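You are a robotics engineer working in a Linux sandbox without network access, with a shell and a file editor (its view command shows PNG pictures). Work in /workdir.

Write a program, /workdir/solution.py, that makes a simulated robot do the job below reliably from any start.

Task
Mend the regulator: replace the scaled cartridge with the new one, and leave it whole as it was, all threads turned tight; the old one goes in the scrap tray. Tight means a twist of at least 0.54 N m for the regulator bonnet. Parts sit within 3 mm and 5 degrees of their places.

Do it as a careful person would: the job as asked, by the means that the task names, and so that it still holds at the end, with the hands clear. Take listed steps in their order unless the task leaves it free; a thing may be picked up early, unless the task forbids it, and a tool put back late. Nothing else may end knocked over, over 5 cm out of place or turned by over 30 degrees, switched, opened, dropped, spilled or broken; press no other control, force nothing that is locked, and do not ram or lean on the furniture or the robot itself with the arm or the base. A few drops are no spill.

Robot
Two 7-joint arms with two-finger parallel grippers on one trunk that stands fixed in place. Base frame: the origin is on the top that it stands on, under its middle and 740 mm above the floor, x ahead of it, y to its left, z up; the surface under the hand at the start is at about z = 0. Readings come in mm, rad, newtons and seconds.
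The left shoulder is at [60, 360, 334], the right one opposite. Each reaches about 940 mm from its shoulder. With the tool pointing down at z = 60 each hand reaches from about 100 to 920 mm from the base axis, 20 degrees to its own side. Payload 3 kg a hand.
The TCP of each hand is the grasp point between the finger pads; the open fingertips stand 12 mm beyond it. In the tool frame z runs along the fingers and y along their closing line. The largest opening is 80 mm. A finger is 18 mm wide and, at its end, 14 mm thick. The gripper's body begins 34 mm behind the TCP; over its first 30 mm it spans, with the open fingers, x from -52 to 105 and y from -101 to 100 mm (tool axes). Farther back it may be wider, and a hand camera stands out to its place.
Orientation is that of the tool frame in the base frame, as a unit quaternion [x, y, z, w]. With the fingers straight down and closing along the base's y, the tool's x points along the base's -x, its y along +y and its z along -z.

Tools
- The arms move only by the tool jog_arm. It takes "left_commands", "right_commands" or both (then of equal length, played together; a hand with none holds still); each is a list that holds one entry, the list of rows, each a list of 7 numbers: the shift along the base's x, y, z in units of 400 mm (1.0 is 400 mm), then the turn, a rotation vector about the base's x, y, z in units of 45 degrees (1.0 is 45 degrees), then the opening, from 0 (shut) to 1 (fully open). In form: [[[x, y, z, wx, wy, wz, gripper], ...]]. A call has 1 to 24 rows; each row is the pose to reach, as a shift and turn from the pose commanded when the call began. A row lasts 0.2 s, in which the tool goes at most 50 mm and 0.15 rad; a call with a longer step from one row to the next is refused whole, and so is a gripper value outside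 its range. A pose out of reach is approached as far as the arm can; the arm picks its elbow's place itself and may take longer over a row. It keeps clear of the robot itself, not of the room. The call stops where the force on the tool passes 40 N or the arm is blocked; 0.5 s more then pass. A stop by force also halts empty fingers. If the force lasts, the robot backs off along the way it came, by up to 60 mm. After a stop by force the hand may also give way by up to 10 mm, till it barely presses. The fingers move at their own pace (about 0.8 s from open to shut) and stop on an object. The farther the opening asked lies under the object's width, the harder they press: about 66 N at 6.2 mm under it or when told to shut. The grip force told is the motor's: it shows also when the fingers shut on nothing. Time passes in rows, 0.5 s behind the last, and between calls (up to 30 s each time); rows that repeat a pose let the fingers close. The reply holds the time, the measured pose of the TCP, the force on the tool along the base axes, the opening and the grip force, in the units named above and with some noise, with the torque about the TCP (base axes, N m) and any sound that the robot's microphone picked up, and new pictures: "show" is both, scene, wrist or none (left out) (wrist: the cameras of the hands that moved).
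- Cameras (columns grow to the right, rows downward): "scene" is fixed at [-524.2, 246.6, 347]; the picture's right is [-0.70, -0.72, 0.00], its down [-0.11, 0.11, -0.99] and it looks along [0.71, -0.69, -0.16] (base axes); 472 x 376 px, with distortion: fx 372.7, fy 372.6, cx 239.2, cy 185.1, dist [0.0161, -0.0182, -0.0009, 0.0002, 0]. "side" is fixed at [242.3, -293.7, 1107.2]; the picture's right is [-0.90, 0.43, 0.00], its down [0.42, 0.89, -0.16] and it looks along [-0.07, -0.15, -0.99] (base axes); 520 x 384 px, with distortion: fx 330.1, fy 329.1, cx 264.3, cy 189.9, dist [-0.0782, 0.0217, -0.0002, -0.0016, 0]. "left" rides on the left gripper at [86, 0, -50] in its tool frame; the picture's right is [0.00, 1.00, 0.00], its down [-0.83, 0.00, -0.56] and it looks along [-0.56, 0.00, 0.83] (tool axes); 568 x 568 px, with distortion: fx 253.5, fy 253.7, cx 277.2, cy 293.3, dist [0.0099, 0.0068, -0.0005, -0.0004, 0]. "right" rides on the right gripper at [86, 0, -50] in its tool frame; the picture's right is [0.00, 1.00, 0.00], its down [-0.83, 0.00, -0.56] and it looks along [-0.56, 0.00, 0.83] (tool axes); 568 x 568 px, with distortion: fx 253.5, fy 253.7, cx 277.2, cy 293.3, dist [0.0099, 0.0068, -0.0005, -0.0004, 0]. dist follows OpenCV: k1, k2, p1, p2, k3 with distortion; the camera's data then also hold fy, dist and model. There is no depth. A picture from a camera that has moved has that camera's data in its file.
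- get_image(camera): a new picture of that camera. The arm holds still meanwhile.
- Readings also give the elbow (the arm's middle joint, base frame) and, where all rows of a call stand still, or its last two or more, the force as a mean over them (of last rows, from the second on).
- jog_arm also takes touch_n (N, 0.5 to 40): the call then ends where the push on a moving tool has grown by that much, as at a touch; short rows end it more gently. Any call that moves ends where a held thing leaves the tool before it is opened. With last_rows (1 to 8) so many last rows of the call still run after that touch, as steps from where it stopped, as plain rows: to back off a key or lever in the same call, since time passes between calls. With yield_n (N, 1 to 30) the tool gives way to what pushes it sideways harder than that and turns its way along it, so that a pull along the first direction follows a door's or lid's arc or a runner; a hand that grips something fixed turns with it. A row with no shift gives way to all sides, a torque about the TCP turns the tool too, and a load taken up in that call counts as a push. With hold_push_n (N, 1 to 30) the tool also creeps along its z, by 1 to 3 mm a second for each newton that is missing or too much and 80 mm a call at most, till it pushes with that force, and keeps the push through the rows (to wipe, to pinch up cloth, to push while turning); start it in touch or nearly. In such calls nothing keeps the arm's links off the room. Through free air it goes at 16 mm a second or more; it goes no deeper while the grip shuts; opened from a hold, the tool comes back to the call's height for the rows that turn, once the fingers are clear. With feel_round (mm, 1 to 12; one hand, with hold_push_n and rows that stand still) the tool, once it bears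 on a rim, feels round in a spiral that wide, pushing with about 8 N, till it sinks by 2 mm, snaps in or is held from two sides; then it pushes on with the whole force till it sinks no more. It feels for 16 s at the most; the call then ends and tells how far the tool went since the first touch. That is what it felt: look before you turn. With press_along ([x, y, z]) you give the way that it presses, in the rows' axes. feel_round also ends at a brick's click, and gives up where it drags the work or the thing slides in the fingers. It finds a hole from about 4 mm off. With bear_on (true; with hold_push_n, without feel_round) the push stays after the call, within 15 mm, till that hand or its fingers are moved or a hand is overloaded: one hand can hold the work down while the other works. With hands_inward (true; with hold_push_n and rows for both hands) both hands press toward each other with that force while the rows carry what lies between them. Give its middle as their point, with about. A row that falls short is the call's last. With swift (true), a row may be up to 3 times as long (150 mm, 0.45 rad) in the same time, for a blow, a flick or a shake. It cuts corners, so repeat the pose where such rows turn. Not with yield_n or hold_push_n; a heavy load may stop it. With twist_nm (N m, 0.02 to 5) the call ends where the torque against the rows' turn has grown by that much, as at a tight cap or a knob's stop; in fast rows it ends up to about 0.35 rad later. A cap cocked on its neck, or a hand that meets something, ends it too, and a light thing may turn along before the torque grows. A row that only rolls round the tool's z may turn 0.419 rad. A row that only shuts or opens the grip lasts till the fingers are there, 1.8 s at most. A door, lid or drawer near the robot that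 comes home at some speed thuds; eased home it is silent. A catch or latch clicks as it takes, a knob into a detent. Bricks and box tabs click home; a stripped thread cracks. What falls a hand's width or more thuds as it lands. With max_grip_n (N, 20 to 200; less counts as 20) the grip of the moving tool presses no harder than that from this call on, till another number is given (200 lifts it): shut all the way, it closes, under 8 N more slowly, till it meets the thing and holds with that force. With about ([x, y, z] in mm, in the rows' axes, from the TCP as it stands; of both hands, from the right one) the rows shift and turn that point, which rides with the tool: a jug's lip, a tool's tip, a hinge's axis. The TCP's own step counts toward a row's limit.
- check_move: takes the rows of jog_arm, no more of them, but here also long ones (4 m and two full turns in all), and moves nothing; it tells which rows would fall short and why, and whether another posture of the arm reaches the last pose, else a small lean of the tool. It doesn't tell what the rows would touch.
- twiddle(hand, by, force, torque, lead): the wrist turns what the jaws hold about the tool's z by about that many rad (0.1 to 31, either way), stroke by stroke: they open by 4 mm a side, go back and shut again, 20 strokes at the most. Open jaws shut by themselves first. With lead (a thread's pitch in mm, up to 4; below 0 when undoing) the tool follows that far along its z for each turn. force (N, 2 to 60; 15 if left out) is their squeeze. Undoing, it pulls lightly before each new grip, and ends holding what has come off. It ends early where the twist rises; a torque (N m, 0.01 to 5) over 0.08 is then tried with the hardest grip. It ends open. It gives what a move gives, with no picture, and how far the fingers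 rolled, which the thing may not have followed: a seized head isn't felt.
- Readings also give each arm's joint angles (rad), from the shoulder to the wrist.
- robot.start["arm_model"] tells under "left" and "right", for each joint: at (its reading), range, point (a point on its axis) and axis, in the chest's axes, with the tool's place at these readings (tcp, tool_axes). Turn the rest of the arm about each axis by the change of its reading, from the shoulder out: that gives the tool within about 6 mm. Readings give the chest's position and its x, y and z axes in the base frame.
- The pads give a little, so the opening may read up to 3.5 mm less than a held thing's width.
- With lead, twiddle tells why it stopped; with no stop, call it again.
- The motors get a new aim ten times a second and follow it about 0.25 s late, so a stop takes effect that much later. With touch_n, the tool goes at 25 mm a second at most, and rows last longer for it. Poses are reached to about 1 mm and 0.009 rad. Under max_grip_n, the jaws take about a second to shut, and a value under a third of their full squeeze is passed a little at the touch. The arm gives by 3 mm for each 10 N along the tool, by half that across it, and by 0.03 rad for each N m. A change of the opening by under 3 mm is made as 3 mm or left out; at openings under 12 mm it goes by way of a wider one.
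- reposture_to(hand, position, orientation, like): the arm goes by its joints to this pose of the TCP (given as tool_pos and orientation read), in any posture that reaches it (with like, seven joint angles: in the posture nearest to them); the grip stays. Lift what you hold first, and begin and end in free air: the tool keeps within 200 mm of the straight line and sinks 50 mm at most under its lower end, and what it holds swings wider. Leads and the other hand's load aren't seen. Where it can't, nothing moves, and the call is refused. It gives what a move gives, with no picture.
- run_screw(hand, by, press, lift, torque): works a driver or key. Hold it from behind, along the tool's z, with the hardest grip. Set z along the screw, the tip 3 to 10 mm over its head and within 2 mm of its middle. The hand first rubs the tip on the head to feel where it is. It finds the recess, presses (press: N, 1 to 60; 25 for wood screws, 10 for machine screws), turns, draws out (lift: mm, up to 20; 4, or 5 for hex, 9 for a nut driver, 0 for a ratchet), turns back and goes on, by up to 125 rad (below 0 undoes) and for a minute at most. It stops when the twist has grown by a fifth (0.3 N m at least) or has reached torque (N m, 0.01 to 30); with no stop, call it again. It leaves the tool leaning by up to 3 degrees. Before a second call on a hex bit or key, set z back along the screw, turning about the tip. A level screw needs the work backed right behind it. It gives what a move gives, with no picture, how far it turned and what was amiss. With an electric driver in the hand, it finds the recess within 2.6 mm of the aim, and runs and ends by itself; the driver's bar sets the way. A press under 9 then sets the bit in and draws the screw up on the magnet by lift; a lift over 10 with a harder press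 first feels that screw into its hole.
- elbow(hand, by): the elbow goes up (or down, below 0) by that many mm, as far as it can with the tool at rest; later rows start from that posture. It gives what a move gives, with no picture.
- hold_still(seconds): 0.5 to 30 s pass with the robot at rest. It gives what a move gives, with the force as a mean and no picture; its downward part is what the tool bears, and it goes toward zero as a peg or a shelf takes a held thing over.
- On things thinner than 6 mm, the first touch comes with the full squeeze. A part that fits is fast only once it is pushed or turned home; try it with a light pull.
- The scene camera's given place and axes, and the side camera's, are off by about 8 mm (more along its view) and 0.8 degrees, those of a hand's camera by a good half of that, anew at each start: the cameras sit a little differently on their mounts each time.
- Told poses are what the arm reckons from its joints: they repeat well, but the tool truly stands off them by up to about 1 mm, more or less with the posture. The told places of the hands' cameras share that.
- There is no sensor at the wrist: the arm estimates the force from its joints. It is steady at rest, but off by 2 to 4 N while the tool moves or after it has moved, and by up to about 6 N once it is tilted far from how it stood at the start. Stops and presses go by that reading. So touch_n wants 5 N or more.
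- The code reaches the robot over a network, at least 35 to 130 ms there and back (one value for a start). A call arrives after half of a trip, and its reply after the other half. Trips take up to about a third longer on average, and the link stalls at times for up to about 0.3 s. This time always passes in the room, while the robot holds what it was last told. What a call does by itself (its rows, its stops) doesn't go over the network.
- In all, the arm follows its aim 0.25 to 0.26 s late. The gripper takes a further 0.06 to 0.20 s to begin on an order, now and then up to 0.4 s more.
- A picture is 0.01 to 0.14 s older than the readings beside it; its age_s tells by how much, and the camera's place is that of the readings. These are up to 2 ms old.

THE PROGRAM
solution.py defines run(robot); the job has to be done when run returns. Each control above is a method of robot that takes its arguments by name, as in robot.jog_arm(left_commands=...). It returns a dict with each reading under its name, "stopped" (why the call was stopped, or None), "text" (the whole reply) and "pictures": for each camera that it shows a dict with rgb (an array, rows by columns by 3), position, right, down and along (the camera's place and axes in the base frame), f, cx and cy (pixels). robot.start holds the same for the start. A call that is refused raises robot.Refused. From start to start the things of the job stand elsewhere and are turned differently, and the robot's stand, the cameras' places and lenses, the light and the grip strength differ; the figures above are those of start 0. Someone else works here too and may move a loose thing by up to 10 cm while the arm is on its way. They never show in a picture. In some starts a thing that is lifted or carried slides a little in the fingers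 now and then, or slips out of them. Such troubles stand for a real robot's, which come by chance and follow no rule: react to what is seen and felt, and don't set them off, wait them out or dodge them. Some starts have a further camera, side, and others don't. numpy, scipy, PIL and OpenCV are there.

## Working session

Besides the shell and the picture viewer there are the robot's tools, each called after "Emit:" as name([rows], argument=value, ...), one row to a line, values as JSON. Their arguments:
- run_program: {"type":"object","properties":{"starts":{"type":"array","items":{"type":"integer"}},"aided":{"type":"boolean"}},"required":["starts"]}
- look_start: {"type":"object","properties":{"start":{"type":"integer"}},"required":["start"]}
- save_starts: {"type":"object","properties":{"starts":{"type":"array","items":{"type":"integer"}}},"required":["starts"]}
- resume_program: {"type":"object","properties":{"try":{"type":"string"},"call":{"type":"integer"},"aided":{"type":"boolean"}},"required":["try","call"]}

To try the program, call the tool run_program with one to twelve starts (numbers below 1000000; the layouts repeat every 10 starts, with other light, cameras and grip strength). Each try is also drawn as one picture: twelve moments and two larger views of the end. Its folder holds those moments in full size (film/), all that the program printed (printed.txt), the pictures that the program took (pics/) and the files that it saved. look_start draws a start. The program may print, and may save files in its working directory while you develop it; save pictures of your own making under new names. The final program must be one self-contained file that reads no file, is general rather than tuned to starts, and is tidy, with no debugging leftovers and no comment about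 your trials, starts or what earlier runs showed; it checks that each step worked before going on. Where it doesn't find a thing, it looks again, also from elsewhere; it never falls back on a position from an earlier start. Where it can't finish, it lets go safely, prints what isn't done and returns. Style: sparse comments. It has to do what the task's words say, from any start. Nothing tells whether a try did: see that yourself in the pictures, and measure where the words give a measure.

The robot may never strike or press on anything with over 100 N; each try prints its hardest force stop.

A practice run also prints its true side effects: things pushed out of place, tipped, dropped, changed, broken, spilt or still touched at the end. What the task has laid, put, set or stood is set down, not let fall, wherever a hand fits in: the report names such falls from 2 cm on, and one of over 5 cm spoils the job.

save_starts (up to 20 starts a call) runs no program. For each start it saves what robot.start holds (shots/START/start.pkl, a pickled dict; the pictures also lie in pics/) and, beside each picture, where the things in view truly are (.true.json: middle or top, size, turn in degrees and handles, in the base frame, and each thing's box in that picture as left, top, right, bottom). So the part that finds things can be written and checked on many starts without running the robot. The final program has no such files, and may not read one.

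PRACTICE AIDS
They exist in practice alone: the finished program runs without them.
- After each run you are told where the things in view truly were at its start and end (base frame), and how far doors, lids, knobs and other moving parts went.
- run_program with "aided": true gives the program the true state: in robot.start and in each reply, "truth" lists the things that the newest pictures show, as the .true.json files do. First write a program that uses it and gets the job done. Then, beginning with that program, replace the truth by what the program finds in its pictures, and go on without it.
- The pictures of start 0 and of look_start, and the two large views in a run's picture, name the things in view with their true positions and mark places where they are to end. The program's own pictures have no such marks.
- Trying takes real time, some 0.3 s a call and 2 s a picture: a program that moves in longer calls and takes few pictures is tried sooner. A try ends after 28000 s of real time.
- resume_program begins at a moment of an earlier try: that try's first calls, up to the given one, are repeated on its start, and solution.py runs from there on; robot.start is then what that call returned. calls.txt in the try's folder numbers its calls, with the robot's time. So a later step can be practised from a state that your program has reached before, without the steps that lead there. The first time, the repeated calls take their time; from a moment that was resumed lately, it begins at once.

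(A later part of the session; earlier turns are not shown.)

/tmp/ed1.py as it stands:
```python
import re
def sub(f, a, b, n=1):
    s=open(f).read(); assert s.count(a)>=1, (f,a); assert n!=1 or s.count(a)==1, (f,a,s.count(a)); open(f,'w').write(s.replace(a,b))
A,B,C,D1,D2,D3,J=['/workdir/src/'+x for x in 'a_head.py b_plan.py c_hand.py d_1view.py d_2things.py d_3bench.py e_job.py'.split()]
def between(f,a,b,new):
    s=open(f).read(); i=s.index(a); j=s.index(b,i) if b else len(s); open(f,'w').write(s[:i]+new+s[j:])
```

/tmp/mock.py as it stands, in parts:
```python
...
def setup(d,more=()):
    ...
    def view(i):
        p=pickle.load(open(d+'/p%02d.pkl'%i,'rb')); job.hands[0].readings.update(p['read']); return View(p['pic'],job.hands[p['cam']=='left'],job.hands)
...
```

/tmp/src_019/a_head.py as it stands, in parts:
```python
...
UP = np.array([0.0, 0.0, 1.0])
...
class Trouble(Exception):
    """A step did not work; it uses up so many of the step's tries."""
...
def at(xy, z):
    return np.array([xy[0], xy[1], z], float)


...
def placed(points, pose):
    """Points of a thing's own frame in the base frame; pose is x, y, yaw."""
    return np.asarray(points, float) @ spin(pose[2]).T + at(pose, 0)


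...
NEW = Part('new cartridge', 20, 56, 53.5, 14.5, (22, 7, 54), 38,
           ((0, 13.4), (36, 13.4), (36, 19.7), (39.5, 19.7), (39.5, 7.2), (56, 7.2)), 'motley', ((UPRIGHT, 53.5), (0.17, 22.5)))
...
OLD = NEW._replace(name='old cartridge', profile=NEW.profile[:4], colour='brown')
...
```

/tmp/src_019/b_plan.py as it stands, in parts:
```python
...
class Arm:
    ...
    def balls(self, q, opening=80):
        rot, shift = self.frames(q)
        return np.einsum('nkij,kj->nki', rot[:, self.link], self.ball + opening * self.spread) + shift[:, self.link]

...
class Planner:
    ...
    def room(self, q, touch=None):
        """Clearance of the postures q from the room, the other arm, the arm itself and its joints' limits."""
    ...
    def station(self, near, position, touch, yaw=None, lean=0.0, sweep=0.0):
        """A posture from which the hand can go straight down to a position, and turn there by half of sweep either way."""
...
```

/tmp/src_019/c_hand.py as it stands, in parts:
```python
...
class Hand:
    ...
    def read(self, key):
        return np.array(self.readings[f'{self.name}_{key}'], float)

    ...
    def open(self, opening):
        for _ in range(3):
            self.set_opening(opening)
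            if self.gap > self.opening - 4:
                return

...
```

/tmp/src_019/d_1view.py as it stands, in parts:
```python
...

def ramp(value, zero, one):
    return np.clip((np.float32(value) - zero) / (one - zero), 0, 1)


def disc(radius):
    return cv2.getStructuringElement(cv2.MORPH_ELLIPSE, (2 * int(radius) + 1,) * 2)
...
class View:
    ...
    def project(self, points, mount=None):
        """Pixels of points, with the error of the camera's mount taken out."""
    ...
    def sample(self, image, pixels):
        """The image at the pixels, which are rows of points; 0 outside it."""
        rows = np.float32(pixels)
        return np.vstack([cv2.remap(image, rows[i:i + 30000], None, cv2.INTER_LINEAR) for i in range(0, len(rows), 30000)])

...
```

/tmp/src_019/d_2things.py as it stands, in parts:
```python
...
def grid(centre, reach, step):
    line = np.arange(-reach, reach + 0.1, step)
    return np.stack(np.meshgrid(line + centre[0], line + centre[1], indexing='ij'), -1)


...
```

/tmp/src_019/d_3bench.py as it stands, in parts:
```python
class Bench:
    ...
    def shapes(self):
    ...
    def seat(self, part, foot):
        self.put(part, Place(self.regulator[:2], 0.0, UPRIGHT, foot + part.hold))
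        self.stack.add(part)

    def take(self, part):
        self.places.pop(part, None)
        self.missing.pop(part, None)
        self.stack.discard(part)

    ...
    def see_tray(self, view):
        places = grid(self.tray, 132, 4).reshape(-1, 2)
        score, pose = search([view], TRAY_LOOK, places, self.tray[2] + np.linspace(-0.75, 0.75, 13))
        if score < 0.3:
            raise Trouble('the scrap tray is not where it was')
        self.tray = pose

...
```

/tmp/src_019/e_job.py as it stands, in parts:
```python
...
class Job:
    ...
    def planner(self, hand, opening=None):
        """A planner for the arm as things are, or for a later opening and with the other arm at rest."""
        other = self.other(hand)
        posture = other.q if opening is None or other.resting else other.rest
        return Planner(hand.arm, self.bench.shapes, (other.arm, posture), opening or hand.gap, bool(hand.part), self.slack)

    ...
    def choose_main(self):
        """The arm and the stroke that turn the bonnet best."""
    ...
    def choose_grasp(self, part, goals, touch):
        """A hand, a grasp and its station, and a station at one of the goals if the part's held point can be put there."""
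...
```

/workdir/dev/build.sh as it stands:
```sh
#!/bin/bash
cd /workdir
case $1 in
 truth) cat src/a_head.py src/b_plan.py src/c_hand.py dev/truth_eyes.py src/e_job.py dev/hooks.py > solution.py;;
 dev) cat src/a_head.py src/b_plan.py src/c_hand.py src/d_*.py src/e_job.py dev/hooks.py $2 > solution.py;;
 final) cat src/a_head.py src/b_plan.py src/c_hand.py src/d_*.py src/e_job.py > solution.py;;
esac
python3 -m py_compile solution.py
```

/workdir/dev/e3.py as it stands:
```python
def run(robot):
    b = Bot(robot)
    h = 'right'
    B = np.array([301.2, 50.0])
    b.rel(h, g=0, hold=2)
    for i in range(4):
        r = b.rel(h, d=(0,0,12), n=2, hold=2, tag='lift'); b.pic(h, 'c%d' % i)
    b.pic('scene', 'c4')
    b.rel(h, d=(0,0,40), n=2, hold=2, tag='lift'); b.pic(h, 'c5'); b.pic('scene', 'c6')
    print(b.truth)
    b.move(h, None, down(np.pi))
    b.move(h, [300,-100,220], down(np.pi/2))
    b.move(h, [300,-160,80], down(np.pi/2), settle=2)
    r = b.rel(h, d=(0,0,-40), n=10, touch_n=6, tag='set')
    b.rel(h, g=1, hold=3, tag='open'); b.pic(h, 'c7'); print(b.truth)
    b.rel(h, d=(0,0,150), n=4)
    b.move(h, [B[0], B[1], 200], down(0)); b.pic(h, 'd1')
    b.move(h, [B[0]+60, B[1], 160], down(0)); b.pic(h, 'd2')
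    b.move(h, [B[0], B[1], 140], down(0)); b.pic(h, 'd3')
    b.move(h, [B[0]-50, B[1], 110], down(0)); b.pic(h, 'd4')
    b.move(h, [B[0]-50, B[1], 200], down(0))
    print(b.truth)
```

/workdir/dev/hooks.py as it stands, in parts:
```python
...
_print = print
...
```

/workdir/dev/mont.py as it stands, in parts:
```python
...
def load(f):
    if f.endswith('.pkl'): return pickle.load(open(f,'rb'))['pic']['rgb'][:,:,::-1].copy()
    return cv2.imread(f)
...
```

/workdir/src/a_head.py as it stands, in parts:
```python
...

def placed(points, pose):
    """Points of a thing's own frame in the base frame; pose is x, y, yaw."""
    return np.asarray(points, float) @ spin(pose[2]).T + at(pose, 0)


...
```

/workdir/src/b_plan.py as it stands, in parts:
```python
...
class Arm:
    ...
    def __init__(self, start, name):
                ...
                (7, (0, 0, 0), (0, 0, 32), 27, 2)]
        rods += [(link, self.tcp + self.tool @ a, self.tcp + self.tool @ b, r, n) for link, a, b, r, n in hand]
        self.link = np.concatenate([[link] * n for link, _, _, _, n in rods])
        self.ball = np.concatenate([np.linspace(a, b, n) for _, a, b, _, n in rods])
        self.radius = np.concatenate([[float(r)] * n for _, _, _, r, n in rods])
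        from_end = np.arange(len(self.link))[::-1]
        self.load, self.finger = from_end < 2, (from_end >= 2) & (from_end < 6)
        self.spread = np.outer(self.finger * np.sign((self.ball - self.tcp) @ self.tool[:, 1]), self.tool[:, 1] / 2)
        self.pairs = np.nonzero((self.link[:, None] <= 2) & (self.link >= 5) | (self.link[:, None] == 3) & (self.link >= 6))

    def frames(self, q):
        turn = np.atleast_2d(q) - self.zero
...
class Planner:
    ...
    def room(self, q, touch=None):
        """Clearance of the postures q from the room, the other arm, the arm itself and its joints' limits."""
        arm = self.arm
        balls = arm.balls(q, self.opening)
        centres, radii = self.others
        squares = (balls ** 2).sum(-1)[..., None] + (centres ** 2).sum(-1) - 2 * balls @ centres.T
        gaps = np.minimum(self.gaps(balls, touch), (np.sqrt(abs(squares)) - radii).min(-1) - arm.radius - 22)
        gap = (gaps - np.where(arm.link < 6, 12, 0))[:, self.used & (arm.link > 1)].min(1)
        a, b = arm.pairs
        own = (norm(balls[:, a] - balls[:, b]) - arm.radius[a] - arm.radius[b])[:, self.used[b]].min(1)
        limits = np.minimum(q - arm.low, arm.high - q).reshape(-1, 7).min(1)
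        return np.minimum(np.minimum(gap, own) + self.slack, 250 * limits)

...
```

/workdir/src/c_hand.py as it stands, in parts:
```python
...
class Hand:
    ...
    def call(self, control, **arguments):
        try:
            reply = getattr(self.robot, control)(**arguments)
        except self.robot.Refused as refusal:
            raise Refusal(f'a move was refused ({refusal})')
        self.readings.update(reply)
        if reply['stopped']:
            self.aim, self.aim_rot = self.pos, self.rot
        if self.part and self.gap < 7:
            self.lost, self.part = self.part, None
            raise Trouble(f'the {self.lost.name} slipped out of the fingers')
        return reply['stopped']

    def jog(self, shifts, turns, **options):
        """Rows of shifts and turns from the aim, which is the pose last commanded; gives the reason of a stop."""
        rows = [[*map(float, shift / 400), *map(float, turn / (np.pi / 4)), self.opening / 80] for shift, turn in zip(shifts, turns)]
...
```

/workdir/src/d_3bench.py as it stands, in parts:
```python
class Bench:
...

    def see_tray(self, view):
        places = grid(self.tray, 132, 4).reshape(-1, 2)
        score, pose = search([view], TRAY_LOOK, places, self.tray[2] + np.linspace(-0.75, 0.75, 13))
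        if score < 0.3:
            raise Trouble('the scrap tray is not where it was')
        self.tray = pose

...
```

```bash
cd /workdir; python3 - <<'E'
exec(open('/tmp/ed1.py').read())
sub(B,"""        self.pairs = np.nonzero((self.link[:, None] <= 2) & (self.link >= 5) | (self.link[:, None] == 3) & (self.link >= 6))
""","""        self.pairs = np.nonzero((self.link[:, None] <= 2) & (self.link >= 5) | (self.link[:, None] == 3) & (self.link >= 6))
        self.elbow_room = 27
""")
sub(B,"""        gap = (gaps - np.where(arm.link < 6, 12, 0))[:, self.used & (arm.link > 1)].min(1)
""","""        gaps -= np.where(arm.link < 6, 12, 0)
        if 'walls' in self.shapes:
            # With the upper arm near level, the robot may put the elbow far from where it is asked to.
            swing = arm.elbow_room + 110 * ramp(abs(np.atleast_2d(q)[:, 1:2]), 1.25, 1.55)
            gaps = np.minimum(gaps, np.where(arm.link < 5, self.shapes['walls'](balls) - arm.radius - swing, np.inf))
        gap = gaps[:, self.used & (arm.link > 1)].min(1)
""")
sub(C,"""            self.aim, self.aim_rot = self.pos, self.rot
        if self.part and self.gap < 7:
            self.lost, self.part = self.part, None
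            raise Trouble(f'the {self.lost.name} slipped out of the fingers')
""","""            self.aim, self.aim_rot = self.pos, self.rot
        if self.part and self.gap < 7:
            self.lost, self.part = self.part, None
            raise Trouble(f'the {self.lost.name} slipped out of the fingers')
        if 'blocked' in (reply['stopped'] or ''):
            self.arm.elbow_room += 60
            raise Trouble(f'the {self.name} arm was blocked', 6)
""")
s=open(A).read()
d=open(D1).read()
r='''def ramp(value, zero, one):
    return np.clip((np.float32(value) - zero) / (one - zero), 0, 1)


'''
sub(D1,r,'')
sub(A,"def placed(points, pose):",r+"def placed(points, pose):")
E
grep -h 'blocked' runs/*/log.txt | cut -c1-170 | sed -E 's/^!! [0-9]+ //' | sort | uniq -c | sort -rn | head; grep -h "stopped (" runs/01[6-9]*/log.txt runs/020*/log.txt | sed -E 's/.*stopped \((right|left) hand\): //; s/[0-9.]+/N/g' | cut -c1-90 | sort | uniq -c | sort -rn | head -20
grep -n 'scrap tray is not' runs/01[6-9]*/log.txt runs/020*/log.txt | cut -c1-120
```

```text
     15 _jf>find>visit>travel>_hs stopped (right hand): the arm was blocked (upper arm on something outside); the commanded pose is now the measured one
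     15 TROUBLE the right arm was stopped on its way (stopped (right hand): the arm was blocked (upper arm on something outside); the commanded pose is now the measured on
      1 !! PRINT Stopped, as the right arm was stopped on its way (stopped (right hand): the arm was blocked (upper arm on something outside); the commanded pose is now the measu
     31 the arm was blocked (upper arm on something outside); the commanded pose is now the measur
      9 the held thing left the tool; the commanded pose is now the measured one
      2 the held thing left the tool; the commanded pose is now the measured one)
runs/017_start103/log.txt:245:!! 160 TROUBLE the scrap tray is not where it was
runs/017_start110/log.txt:431:!! 211 TROUBLE the scrap tray is not where it was
runs/018_start121/log.txt:1411:!! 450 TROUBLE the scrap tray is not where it was
runs/018_start121/log.txt:2905:!! 1161 TROUBLE the scrap tray is not where it was
runs/020_start128/log.txt:800:!! 424 TROUBLE the scrap tray is not where it was
runs/020_start130/log.txt:338:!! 207 TROUBLE the scrap tray is not where it was
runs/020_start131/log.txt:434:!! 230 TROUBLE the scrap tray is not where it was
```

```bash
cd /workdir; cat /tmp/o1.py; cat /tmp/o2.py; cat /tmp/e2.py; cat /tmp/e3.py; cat dev/data.py
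```

```text
import sys; sys.path.insert(0,'/workdir/dev')
from data import *
ims=[]
for d in sys.argv[2:]:
    r=Run('runs/'+d,200); calibrate(r); n=0
    for i,rec in enumerate(r.recs):
        t=r.true(i,'scaled')
        if t and t.get('tilt',0)>40 and 'scrap' in rec['who']+'scrap':
            c=np.array(t['centre']); v=r.view(i); 
            if norm(c-v.origin)>330 or v.sample(v.clear,v.project(c[None,None]))[0,0]<0.9: continue
            im=big(v,3); dots(im,v,[c],k=3); cr=crop(im,v,c,110,3)
            L=[crop(cv2.resize(np.uint8(255*np.dstack([v.layers[a],v.layers[b],v.layers[e]])),None,fx=3,fy=3),v,c,110,3) for a,b,e in (('thing','brown','brass'),)]
            cv2.putText(cr,f'{d[-3:]} {i} {rec["who"][-12:]}',(2,14),0,0.45,(255,255,255))
            ims.append(np.hstack([cr]+L)); n+=1
            if n>=6: break
while len(ims)%3: ims.append(ims[0]*0)
cv2.imwrite(sys.argv[1],np.vstack([np.hstack(ims[i:i+3]) for i in range(0,len(ims),3)]))
import sys; sys.path.insert(0,'/workdir/dev')
from data import *
ims=[]
for a in sys.argv[2:]:
    d,p=a.split(':'); rec=pickle.load(open(f'runs/{d}/p{p}.pkl','rb'))
    im=np.ascontiguousarray(np.asarray(rec['pic']['rgb'])[:,:,::-1]); cv2.putText(im,a[-10:],(2,14),0,0.5,(255,255,255)); ims.append(cv2.resize(im,(480,480),interpolation=cv2.INTER_AREA))
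while len(ims)%4: ims.append(ims[0]*0)
cv2.imwrite(sys.argv[1],np.vstack([np.hstack(ims[i:i+4]) for i in range(0,len(ims),4)]))
# true and false scores for a part: e2.py PART OUT [most per run]
import sys; sys.path.insert(0,'/workdir/dev')
from data import *
cv2.setNumThreads(1)
part=next(p for p in NAMES if p.name.startswith(sys.argv[1])); most=int(sys.argv[3]) if len(sys.argv)>3 else 4
C=[c for c in pickle.load(open('/tmp/cases.pkl','rb')) if c[2]==part.name and not '012_' in c[0]]
res={}
for d in sorted({c[0] for c in C}):
    cs=[c for c in C if c[0]==d]
    r=Run(d,45); b=rebuild(r)
    if '016_start68' in d: cs=[(*c[:3],np.array((371,236,21.)),*c[4:]) for c in cs if c[1] in (14,15,17,19)]
    if '016_start70' in d: cs=cs[:2]
    ap=[c for c in cs if c[5]=='appr'][:1]; fi=[c for c in cs if c[5]=='find']
    cs=ap+[fi[k] for k in sorted(set(np.linspace(0,len(fi)-1,min(len(fi),most)).astype(int)))]
    for _,i,_,c,tilt,kind in cs:
        if r.recs[i]['truth']: sync(r,i,b,part)
        else:
            for p in NAMES: b.take(p)
            b.seat(NEW,38); b.put(OLD,Place(b.tray[:2],0,UPRIGHT,58))
            if 'bonnet' in setdowns(r): b.put(BONNET,Place(setdowns(r)['bonnet'],0,UPRIGHT,56))
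        v=r.view(i); up=tilt<20
        t0=time.process_time()
        s,p=b.seek(part,[v],c[:2],40,part.stances)
        err=e2=np.nan; right=False
        if p:
            right=(p.rise==UPRIGHT)==up; err=norm((middle_of(part,p)-c)[:2])
            pose,sh=trace([v],round_rim(part,p[2:]),np.r_[p.xy,p.yaw],(contrast(part) if 'contrast' in globals() else ('thing','mat')),(5,3,2))
            e2=norm((middle_of(part,p._replace(xy=pose[:2],yaw=pose[2]))-c)[:2])
        vis=v.sample(v.clear,v.project(c[None,None]))[0,0]
        f=(0,None)
        if kind=='find':
            v=r.view(i); b.fixed['x']=pillar(c,part.height/2+18,part.height+4)
            f=b.seek(part,[v],c[:2],800,part.stances); b.fixed.pop('x')
        res[d[-11:],i]=dict(s=float(s),err=err,e2=e2,right=right,f=float(f[0]),fp=f[1],up=up,kind=kind,vis=vis,c=c,t=time.process_time()-t0)
pickle.dump({k:{a:(tuple(x) if a=='fp' and x else x) for a,x in v.items()} for k,v in res.items()},open(sys.argv[2],'wb'))
import sys,pickle,numpy as np
np.set_printoptions(precision=2,suppress=True,linewidth=200)
for f in sys.argv[1:]:
    R=pickle.load(open(f,'rb')); print(f)
    for kind in ('appr','find'):
        for up in (True,False):
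            V=[v for v in R.values() if v['kind']==kind and v['up']==up and v['vis']>0.9]
            if V: print('  ',kind,'U' if up else 'L',len(V),'score',np.percentile([v['s'] for v in V],[0,10,25,50,90]),'right %.2f'%np.mean([v['right'] for v in V]),'err',np.nanpercentile([v['e2'] for v in V if v['right']] or [0],[50,90,100]))
    F=[v['f'] for v in R.values() if v['kind']=='find']
    if F: print('   false',len(F),np.percentile(F,[50,75,90,95,100]),'t',np.mean([v['t'] for v in R.values()]).round(1))
import sys, glob, pickle, time, re, types, numpy as np
sys.path.insert(0,'/workdir/dev')
import os
SRC=os.environ.get('SRC','/workdir/src')
for _f in ['a_head','b_plan','c_hand']+[x.split('/')[-1][:-3] for x in sorted(glob.glob(SRC+'/d_*.py'))]:
    exec(compile(open(f'{SRC}/{_f}.py').read(), _f, 'exec'))
from lay import lay
np.set_printoptions(precision=2, suppress=True, linewidth=200)
class Run:
    def __init__(s, d, most=60):
        s.d = d; s.n = int(d.split('start')[-1]); s.reg, s.new, s.tray, s.leaf = lay(s.n)
        s.start = pickle.load(open(glob.glob(d+'/p00*.pkl')[0], 'rb'))
        s.readings = dict(s.start); robot = types.SimpleNamespace(start=s.start)
        s.hands = {h: Hand(robot, h, s.readings) for h in ('right', 'left')}
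        s.files = sorted([f for f in glob.glob(d+'/p*.pkl') if 'p00' not in f], key=lambda f: int(re.findall(r'p(\d+)\.pkl', f)[0]))
        s.recs = [pickle.load(open(f, 'rb')) for f in s.files[:most]]
    def view(s, i):
        r = s.recs[i]; s.readings.update(r['read'])
        return View(r['pic'], s.hands[r['cam']], list(s.hands.values()))
    def start_view(s, cam):
        s.readings.update(s.start)
        return View(s.start['pictures'][cam], s.hands[cam], list(s.hands.values()))
    def idx(s, word): return [i for i, r in enumerate(s.recs) if word in r['who']]
    def true(s, i, name):
        for t in s.recs[i]['truth'] or []:
            if name in t['name']: return t
def runs(*pats):
    for p in pats or ('009*', '011*'):
        for d in sorted(glob.glob('/workdir/runs/'+p)): yield Run(d)
def big(v, k=2): return cv2.resize(np.ascontiguousarray(v.rgb[:, :, ::-1].astype(np.uint8)), None, fx=k, fy=k, interpolation=cv2.INTER_CUBIC)
def dots(im, v, pts, col=(0,255,255), k=2, r=1):
    for p in v.project(np.array(pts, float).reshape(-1, 3)):
        if np.isfinite(p).all() and abs(p).max() < 3000: cv2.circle(im, tuple((((p+.5)*k-.5)*16).astype(int)), r*16, col, -1, cv2.LINE_AA, 4)
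def crop(im, v, c, half, k=2):
    u = (v.project(np.array(c, float))*k).astype(int); pad = cv2.copyMakeBorder(im, *[3000]*4, cv2.BORDER_CONSTANT)
    u = np.clip(u, -2000, 3000) + 3000
    return pad[u[1]-half:u[1]+half, u[0]-half:u[0]+half].copy()
from mont import mont
def calibrate(r):
    for cam in ('right', 'left'):
        find_mount([r.start_view(cam)] + [r.view(i) for i in r.idx('survey') if r.recs[i]['cam'] == cam])
def tactile(r):
    L = [l for l in open(r.d + '/log.txt') if 'unscrew>grip' in l]
    P = np.array([eval(re.search(r'\[[^\]]*\]', l).group(0)) for l in L[3:]])
    return P[:, :2].mean(0) if len(P) else np.zeros(2)
def setdowns(r):
    out={}
    try: L=open(r.d+'/log.txt').read().split('\n')
    except: return out
    for l in L:
        if 'park>set_down>feel' in l and 'STOP' in l and not l.startswith('!!'):
            g=float(re.search(r' g ([\d.]+)',l).group(1)); out['bonnet' if g>29 else 'spring']=np.array(eval(re.search(r'\[[^\]]*\]', l).group(0)))[:2]
    return out
def rebuild(r):
    """Bench as the survey gave it."""
    H=list(r.hands.values()); b=Bench(H); f='/tmp/cache_'+r.d.split('/')[-1]+'.pkl'; keys='bare seen top regulator tray leaflet'.split()
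    V=[r.start_view(c) for c in ("right","left")]+[r.view(i) for i in r.idx("survey")][:4]; b.V=V
    if os.path.exists(f):
        c=pickle.load(open(f,'rb'))
        for h,m in zip(H,c['mount']): h.mount=m
        for k in keys: setattr(b,k,c[k])
    else:
        calibrate(r); b.read(V); pickle.dump({'mount':[h.mount for h in H],**{k:getattr(b,k) for k in keys}},open(f,'wb'))
    for p in (OLD,SPRING,BONNET): b.seat(p,p.seat)
    b.put(NEW,Place(r.new,0,UPRIGHT,53.5)); b.note_clutter(V); return b
NAMES={NEW:'new cartridge',OLD:'scaled cartridge',SPRING:'regulator spring',BONNET:'regulator bonnet'}
def sync(r,i,b,target):
    """Puts the parts where they were last truly seen."""
    seen=r.recs[i]['seen']
    for p,nm in NAMES.items():
        b.take(p); t=seen.get(nm)
        if p is target or not t: continue
        c=np.array(t['centre'])
        if norm(c[:2]-b.regulator[:2])<10: b.seat(p,p.seat)
        elif t.get('tilt',0)<20 and c[2]<50: b.put(p,Place(c[:2],0,UPRIGHT,p.hold))
def middle(part,place): return at(place.xy,place.z)+(part.height/2-part.hold)*axis_of(place.yaw,place.rise)
```

```bash
cd /workdir; for x in 017_start103:245 017_start110:431 018_start121:1411 020_start128:800 020_start130:338 020_start131:434; do d=${x%:*}; n=${x#*:}; echo == $d; sed -n "$((n-2)),$((n+14))p" runs/$d/log.txt | grep -v '# station' | cut -c1-150 | head -7; done; grep -h 'see_tray' runs/019*/log.txt | head -20;  grep -h 'MOVED scrap' runs/*/log.txt | head
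```

```text
== 017_start103
159 scrap_old>visit>travel>_hs l t398  [124.3, -107.8, 215.2] y102.9 F [-0.5, 2.3, -1.5] T 0.09 g 14.3 dev 0.01 [tridge [23.  0.  8.] t80] 
160 scrap_old PIC p16 
!! 160 TROUBLE the scrap tray is not where it was
161 recover>park>visit>travel>_hs l t401 cpu1.5 [320.3, -0.5, 209.5] y142.1 F [0.0, 1.4, -1.9] T 0.03 g 14.3 dev 0.00 [tridge [24. -0.  8.] t78] 
162 recover>park>visit>travel>_hs l t403  [436.7, 175.7, 207.9] y-178.9 F [0.0, 0.8, -2.8] T 0.07 g 14.3 dev 0.00 [tridge [24.  0.  8.] t78] 
163 recover>park>visit>travel>_hs l t405  [456.7, 374.0, 209.9] y-139.9 F [0.0, 1.3, -1.8] T 0.0 g 14.3 dev 0.00 [tridge [23. -0.  8.] t78] 
164 recover>park>visit>travel>_hs l t407  [383.7, 551.9, 214.5] y-100.1 F [1.7, 0.1, -2.0] T 0.0 g 14.3 dev 0.01 [tridge [24.  0.  7.] t80] 
== 017_start110
210 scrap_old>visit>travel>_hs r t537  [19.5, -605.7, 215.1] y-173.6 F [-2.5, 1.3, 1.8] T -0.12 g 26.3 dev 0.06  
211 scrap_old PIC p22 
!! 211 TROUBLE the scrap tray is not where it was
212 recover>park>visit>travel>_hs r t543 cpu4.8 [179.1, -610.3, 264.2] y-144.3 F [-1.5, 1.4, 0.1] T -0.13 g 26.3 dev 0.01  
213 recover>park>visit>travel>_hs r t545  [347.3, -461.1, 278.6] y-111.1 F [-0.7, -0.3, 0.7] T -0.06 g 26.3 dev 0.02  
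214 recover>park>visit>travel>_hs r t547  [346.5, -187.8, 250.4] y-74.9 F [1.3, -0.7, -1.9] T 0.0 g 26.3 dev 0.00  
215 recover>park>visit>travel>_hs r t548  [250.2, -8.8, 222.4] y-48.9 F [1.5, -0.7, -3.2] T -0.21 g 26.3 dev 0.10  
== 018_start121
449 scrap_old>visit>travel>_hs r t1094  [116.0, -643.9, 215.0] y-4.2 F [-1.0, 2.1, -0.7] T 0.26 g 40.3 dev 0.01  
450 scrap_old PIC p85 
!! 450 TROUBLE the scrap tray is not where it was
451 recover>park>visit>travel>_hs r t1099 cpu2.8 [332.5, -545.1, 208.8] y10.3 F [-3.8, 0.2, 0.0] T 0.12 g 40.3 dev 0.05  
452 recover>park>visit>travel>_hs r t1101  [431.0, -308.5, 203.3] y25.2 F [-0.2, -0.5, -0.4] T 0.02 g 40.3 dev 0.03  
453 recover>park>visit>travel>_hs r t1103  [350.3, -55.9, 202.4] y40.7 F [-1.4, -1.3, -0.2] T -0.03 g 39.3 dev 0.03  
454 recover>park>visit>travel>_hs r t1105  [239.7, 151.3, 214.9] y53.7 F [-2.6, 0.5, 0.8] T 0.19 g 39.2 dev 0.01  
== 020_start128
423 scrap_old>visit>travel>_hs r t1042  [79.8, -676.4, 215.3] y173.3 F [0.6, 1.6, 0.8] T -0.18 g 14.5 dev 0.02 [tridge [25. -0.  9.] t80] 
424 scrap_old PIC p76 
!! 424 TROUBLE the scrap tray is not where it was
!! 425 ver>park>visit>travel>_hs stopped (right hand): the held thing left the tool; the commanded pose is now the measured one
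!! 425 ver>park>visit>travel>_hs ['heard: thud']
425 recover>park>visit>travel>_hs r t1046 cpu2.0 [304.6, -647.8, 214.7] y-128.0 F [0.1, 2.2, 1.7] T -0.15 g 0.0 dev 0.02  STOP
!! 425 TROUBLE the old cartridge slipped out of the fingers
== 020_start130
206 scrap_old>visit>travel>_hs r t506 cpu1.0 [23.8, -572.1, 214.9] y-97.7 F [-1.6, 0.8, 0.8] T -0.14 g 56.3 dev 0.00  
207 scrap_old PIC p21 
!! 207 TROUBLE the scrap tray is not where it was
208 recover>park>visit>travel>_hs r t512 cpu4.9 [165.2, -552.1, 173.4] y-80.5 F [-4.0, 1.4, 0.7] T -0.26 g 56.3 dev 0.00  
209 recover>park>visit>travel>_hs r t514  [304.2, -463.3, 191.8] y-65.3 F [-4.4, 1.8, -0.3] T -0.28 g 56.3 dev 0.03  
210 recover>park>visit>travel>_hs r t515  [379.3, -220.7, 212.1] y-24.3 F [-4.7, -0.4, 0.9] T -0.38 g 56.3 dev 0.11  
211 recover>park>visit>travel>_hs r t517  [243.9, 25.0, 296.3] y25.1 F [-5.3, 0.7, 1.0] T -0.41 g 56.3 dev 0.06  
== 020_start131
229 scrap_old>visit>travel>_hs r t573  [112.6, -619.3, 214.8] y-75.3 F [1.6, 0.5, 1.4] T 0.19 g 14.0 dev 0.03 [tridge [19.  0. 25.] t80] 
230 scrap_old PIC p37 
!! 230 TROUBLE the scrap tray is not where it was
231 recover>park>visit>travel>_hs r t579 cpu4.1 [391.6, -490.6, 276.5] y-67.5 F [0.2, 1.0, 0.0] T 0.12 g 14.0 dev 0.01 [tridge [18.  0. 25.] t70] 
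232 recover>park>visit>travel>_hs r t581  [473.0, -148.0, 276.9] y-60.5 F [1.6, 1.8, 0.8] T 0.21 g 14.0 dev 0.01 [tridge [18.  1. 25.] t72] 
233 recover>park>visit>travel>_hs r t583  [240.3, 152.6, 214.6] y-56.1 F [1.6, 0.3, -0.6] T 0.28 g 14.0 dev 0.05 [tridge [18.  0. 25.] t80] 
234 recover>park PIC p38 
   # see_tray None [  72.   -708.      2.84]
   # see_tray None [ 116.   -112.      0.02]
   # see_tray None [ 168.   -616.      2.58]
   # see_tray None [  72.  -176.    -0.1]
   # see_tray None [  64.   -172.      0.18]
   # see_tray None [344.   280.     2.83]
   # see_tray None [  72.   -680.      0.36]
   # see_tray None [  -8.  -600.     2.9]
   # see_tray None [  32. -600.    0.]
   # see_tray None [ 116.   -648.     -0.12]
   # see_tray None [  72.   -708.      2.79]
   # see_tray None [ 116.   -112.      0.07]
!! 299 MOVED scrap tray [73.0, -172.0, 4.0] [  72. -176.    4.] None
!! 121 MOVED scrap tray [73.0, -172.0, 4.0] [  73. -190.    4.] None
```

```bash
cd /workdir; python3 /tmp/o2.py view/o2.png 017_start103:16 017_start110:22 018_start121:85 020_start128:76 020_start130:21 020_start131:37
```

```text
(no output)
```

View /workdir/view/o2.png

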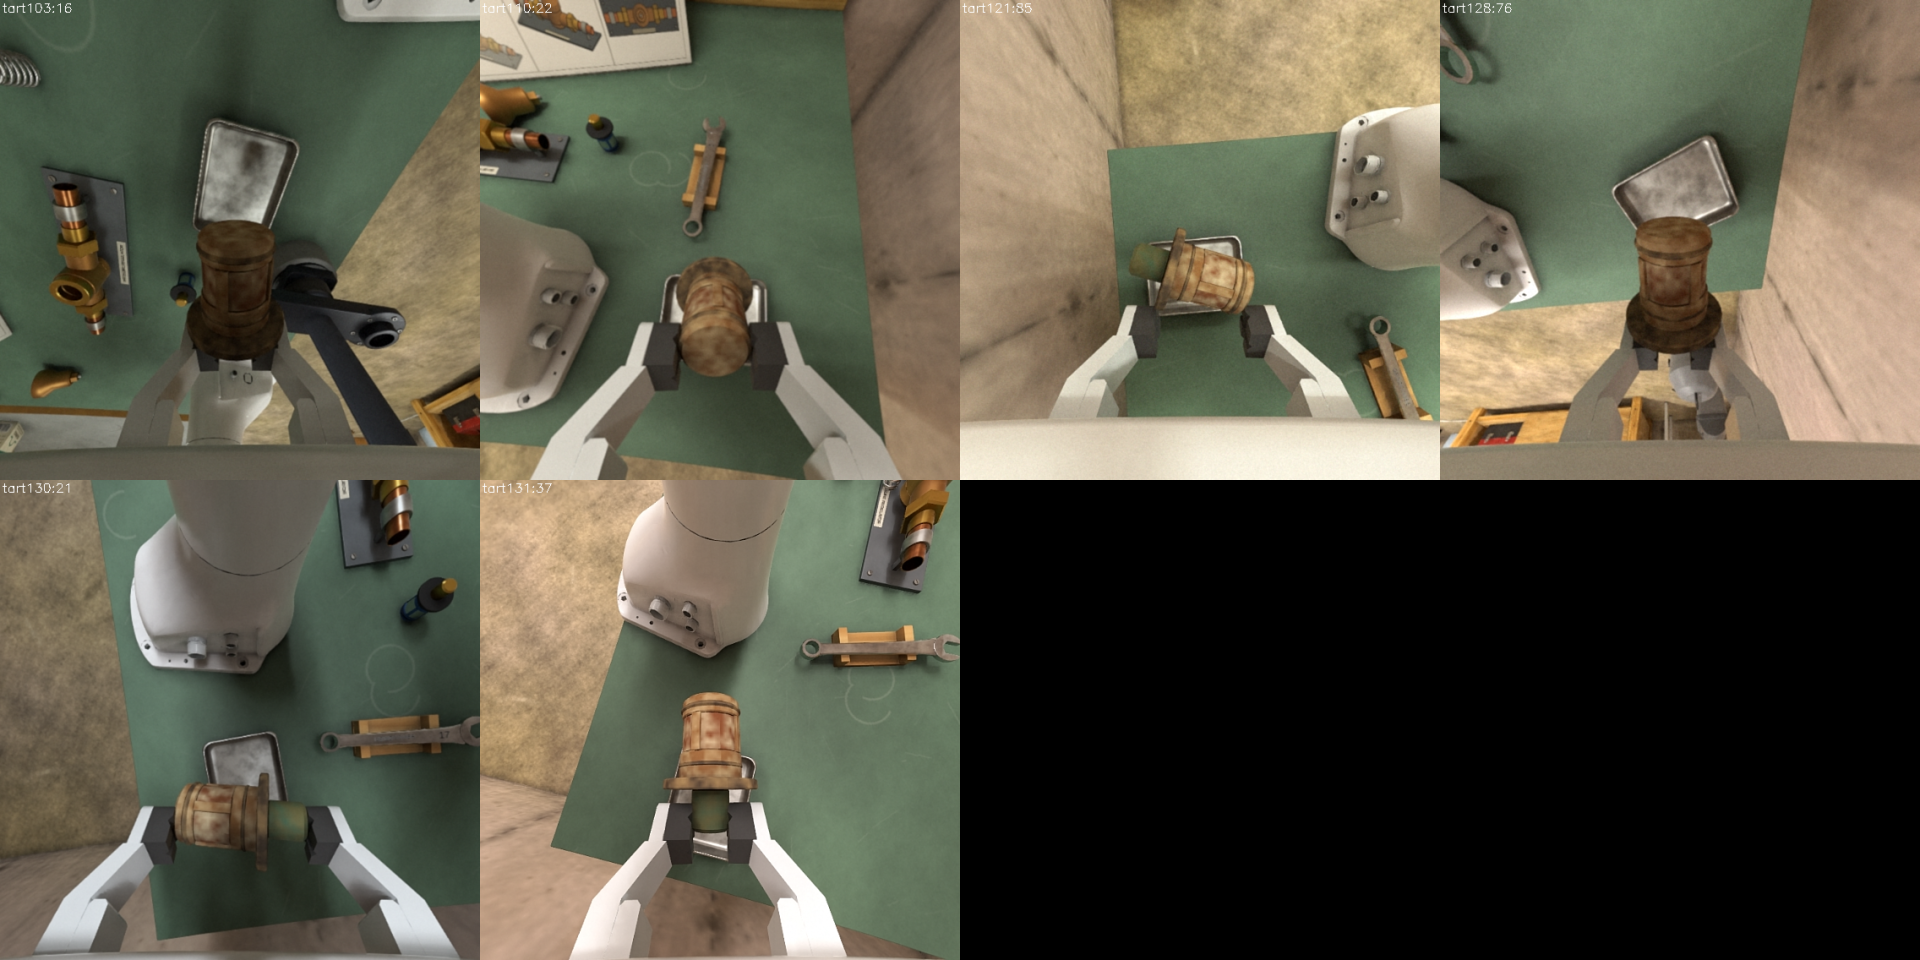

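```bash
cd /workdir; python3 - <<'E'
exec(open('/tmp/ed1.py').read())
sub(D3,"""    def see_tray(self, view):
        places""","""    def see_tray(self, view):
        \"\"\"Places the tray afresh, unless the hand's load hides it.\"\"\"
        if view.sample(view.clear, view.project(np.insert(grid(self.tray, 55, 11), 2, 20, -1))).mean() < 0.7:
            return
        places""")
E
dev/build.sh dev; cat > /tmp/k3.py <<'E'
__name__='x'; exec(open('/tmp/mock.py').read())
job=setup('020_start135'); rec=pickle.load(open('/workdir/runs/020_start135/p38.pkl','rb')); h=job.hands[0]; h.readings.update(rec['read'])
for k in range(3):
    st=job.station(h,np.array([50.71,-190.26,400]),None,1.57)
    B=h.arm.balls(st.q)[0]; w=job.bench.shapes['walls'](B)-h.arm.radius
    _print(st.q,st.room,'wall',w.min().round())
for s in range(72,82):
    job=setup('019_start%d'%s); b=job.bench; t=time.time()
    st,hand=job.choose_main(); out=[hand.name[0],'%.0f/%.1f'%(st.room,st.sweep)]
    for hh in job.hands: out.append('rest %.0f'%job.planner(hh).room(hh.rest)[0])
    b.seat(OLD,38); c=job.choose_grasp(OLD,placed([(0,0,0),(0,25,0),(0,-25,0),(12,0,0),(-12,0,0)],b.tray)+58*UP,['tray']); b.take(OLD)
    out+=['old',c[0].name[0],c[1].lean,'%.0f %.0f'%(c[2].room,c[3].room)]
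    c=job.choose_grasp(NEW,[at(b.regulator,91.5)],['regulator'])
    out+=['new',c[0].name[0],c[1].lean,'%.0f %.0f'%(c[2].room,c[3].room)]
    _print(s,*out,'%.0fs'%(time.time()-t),flush=True)
E
timeout 570 python3 /tmp/k3.py
```

```text
[-0.22  1.73  2.66  2.73 -0.56  2.09  1.14] -16.41270887172709 wall 121.0
[-0.22  1.73  2.66  2.73 -0.56  2.08  1.13] -17.21100867964242 wall 120.0
[-0.22  1.73  2.66  2.73 -0.56  2.09  1.14] -15.853318868250199 wall 122.0
72 l 81/2.6 rest 87 rest 94 old r 0.0 22 61 new l 0.0 22 88 8s
73 r 66/2.6 rest 53 rest 93 old l 0.0 37 46 new r 0.0 47 86 9s
74 l 87/2.6 rest 87 rest 92 old r 0.0 37 24 new l 0.0 53 85 11s
75 r 72/2.6 rest 90 rest 90 old l -0.35 62 25 new r 0.0 35 86 23s
76 r 56/2.6 rest 89 rest 89 old l -0.35 33 22 new r 0.0 40 65 21s
77 l 22/1.8 rest 90 rest 57 old l 0.0 20 26 new l 0.0 61 19 11s
78 l 56/2.6 rest 69 rest 92 old r 0.25 26 57 new l 0.25 23 83 9s
79 l 54/2.6 rest 85 rest 94 old r 0.25 25 35 new l 0.25 27 73 9s
80 l 61/2.6 rest 85 rest 96 old r 0.25 29 30 new l 0.25 26 79 8s
81 l 91/2.6 rest 70 rest 94 old r 0.0 35 31 new l 0.0 44 88 8s
```

```bash
cd /workdir; dev/build.sh dev; grep -c 'INJECT\|dev.pkl' solution.py; grep -n 'elbow_room' solution.py; rm -rf /tmp/src_022; cp -r src /tmp/src_022; df -h /workdir | tail -1
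```

```text
0
140:        self.elbow_room = 27
315:            swing = arm.elbow_room + 110 * ramp(abs(np.atleast_2d(q)[:, 1:2]), 1.25, 1.55)
454:            self.arm.elbow_room += 60
/dev/vda        252G   11G   71G  14% /
```

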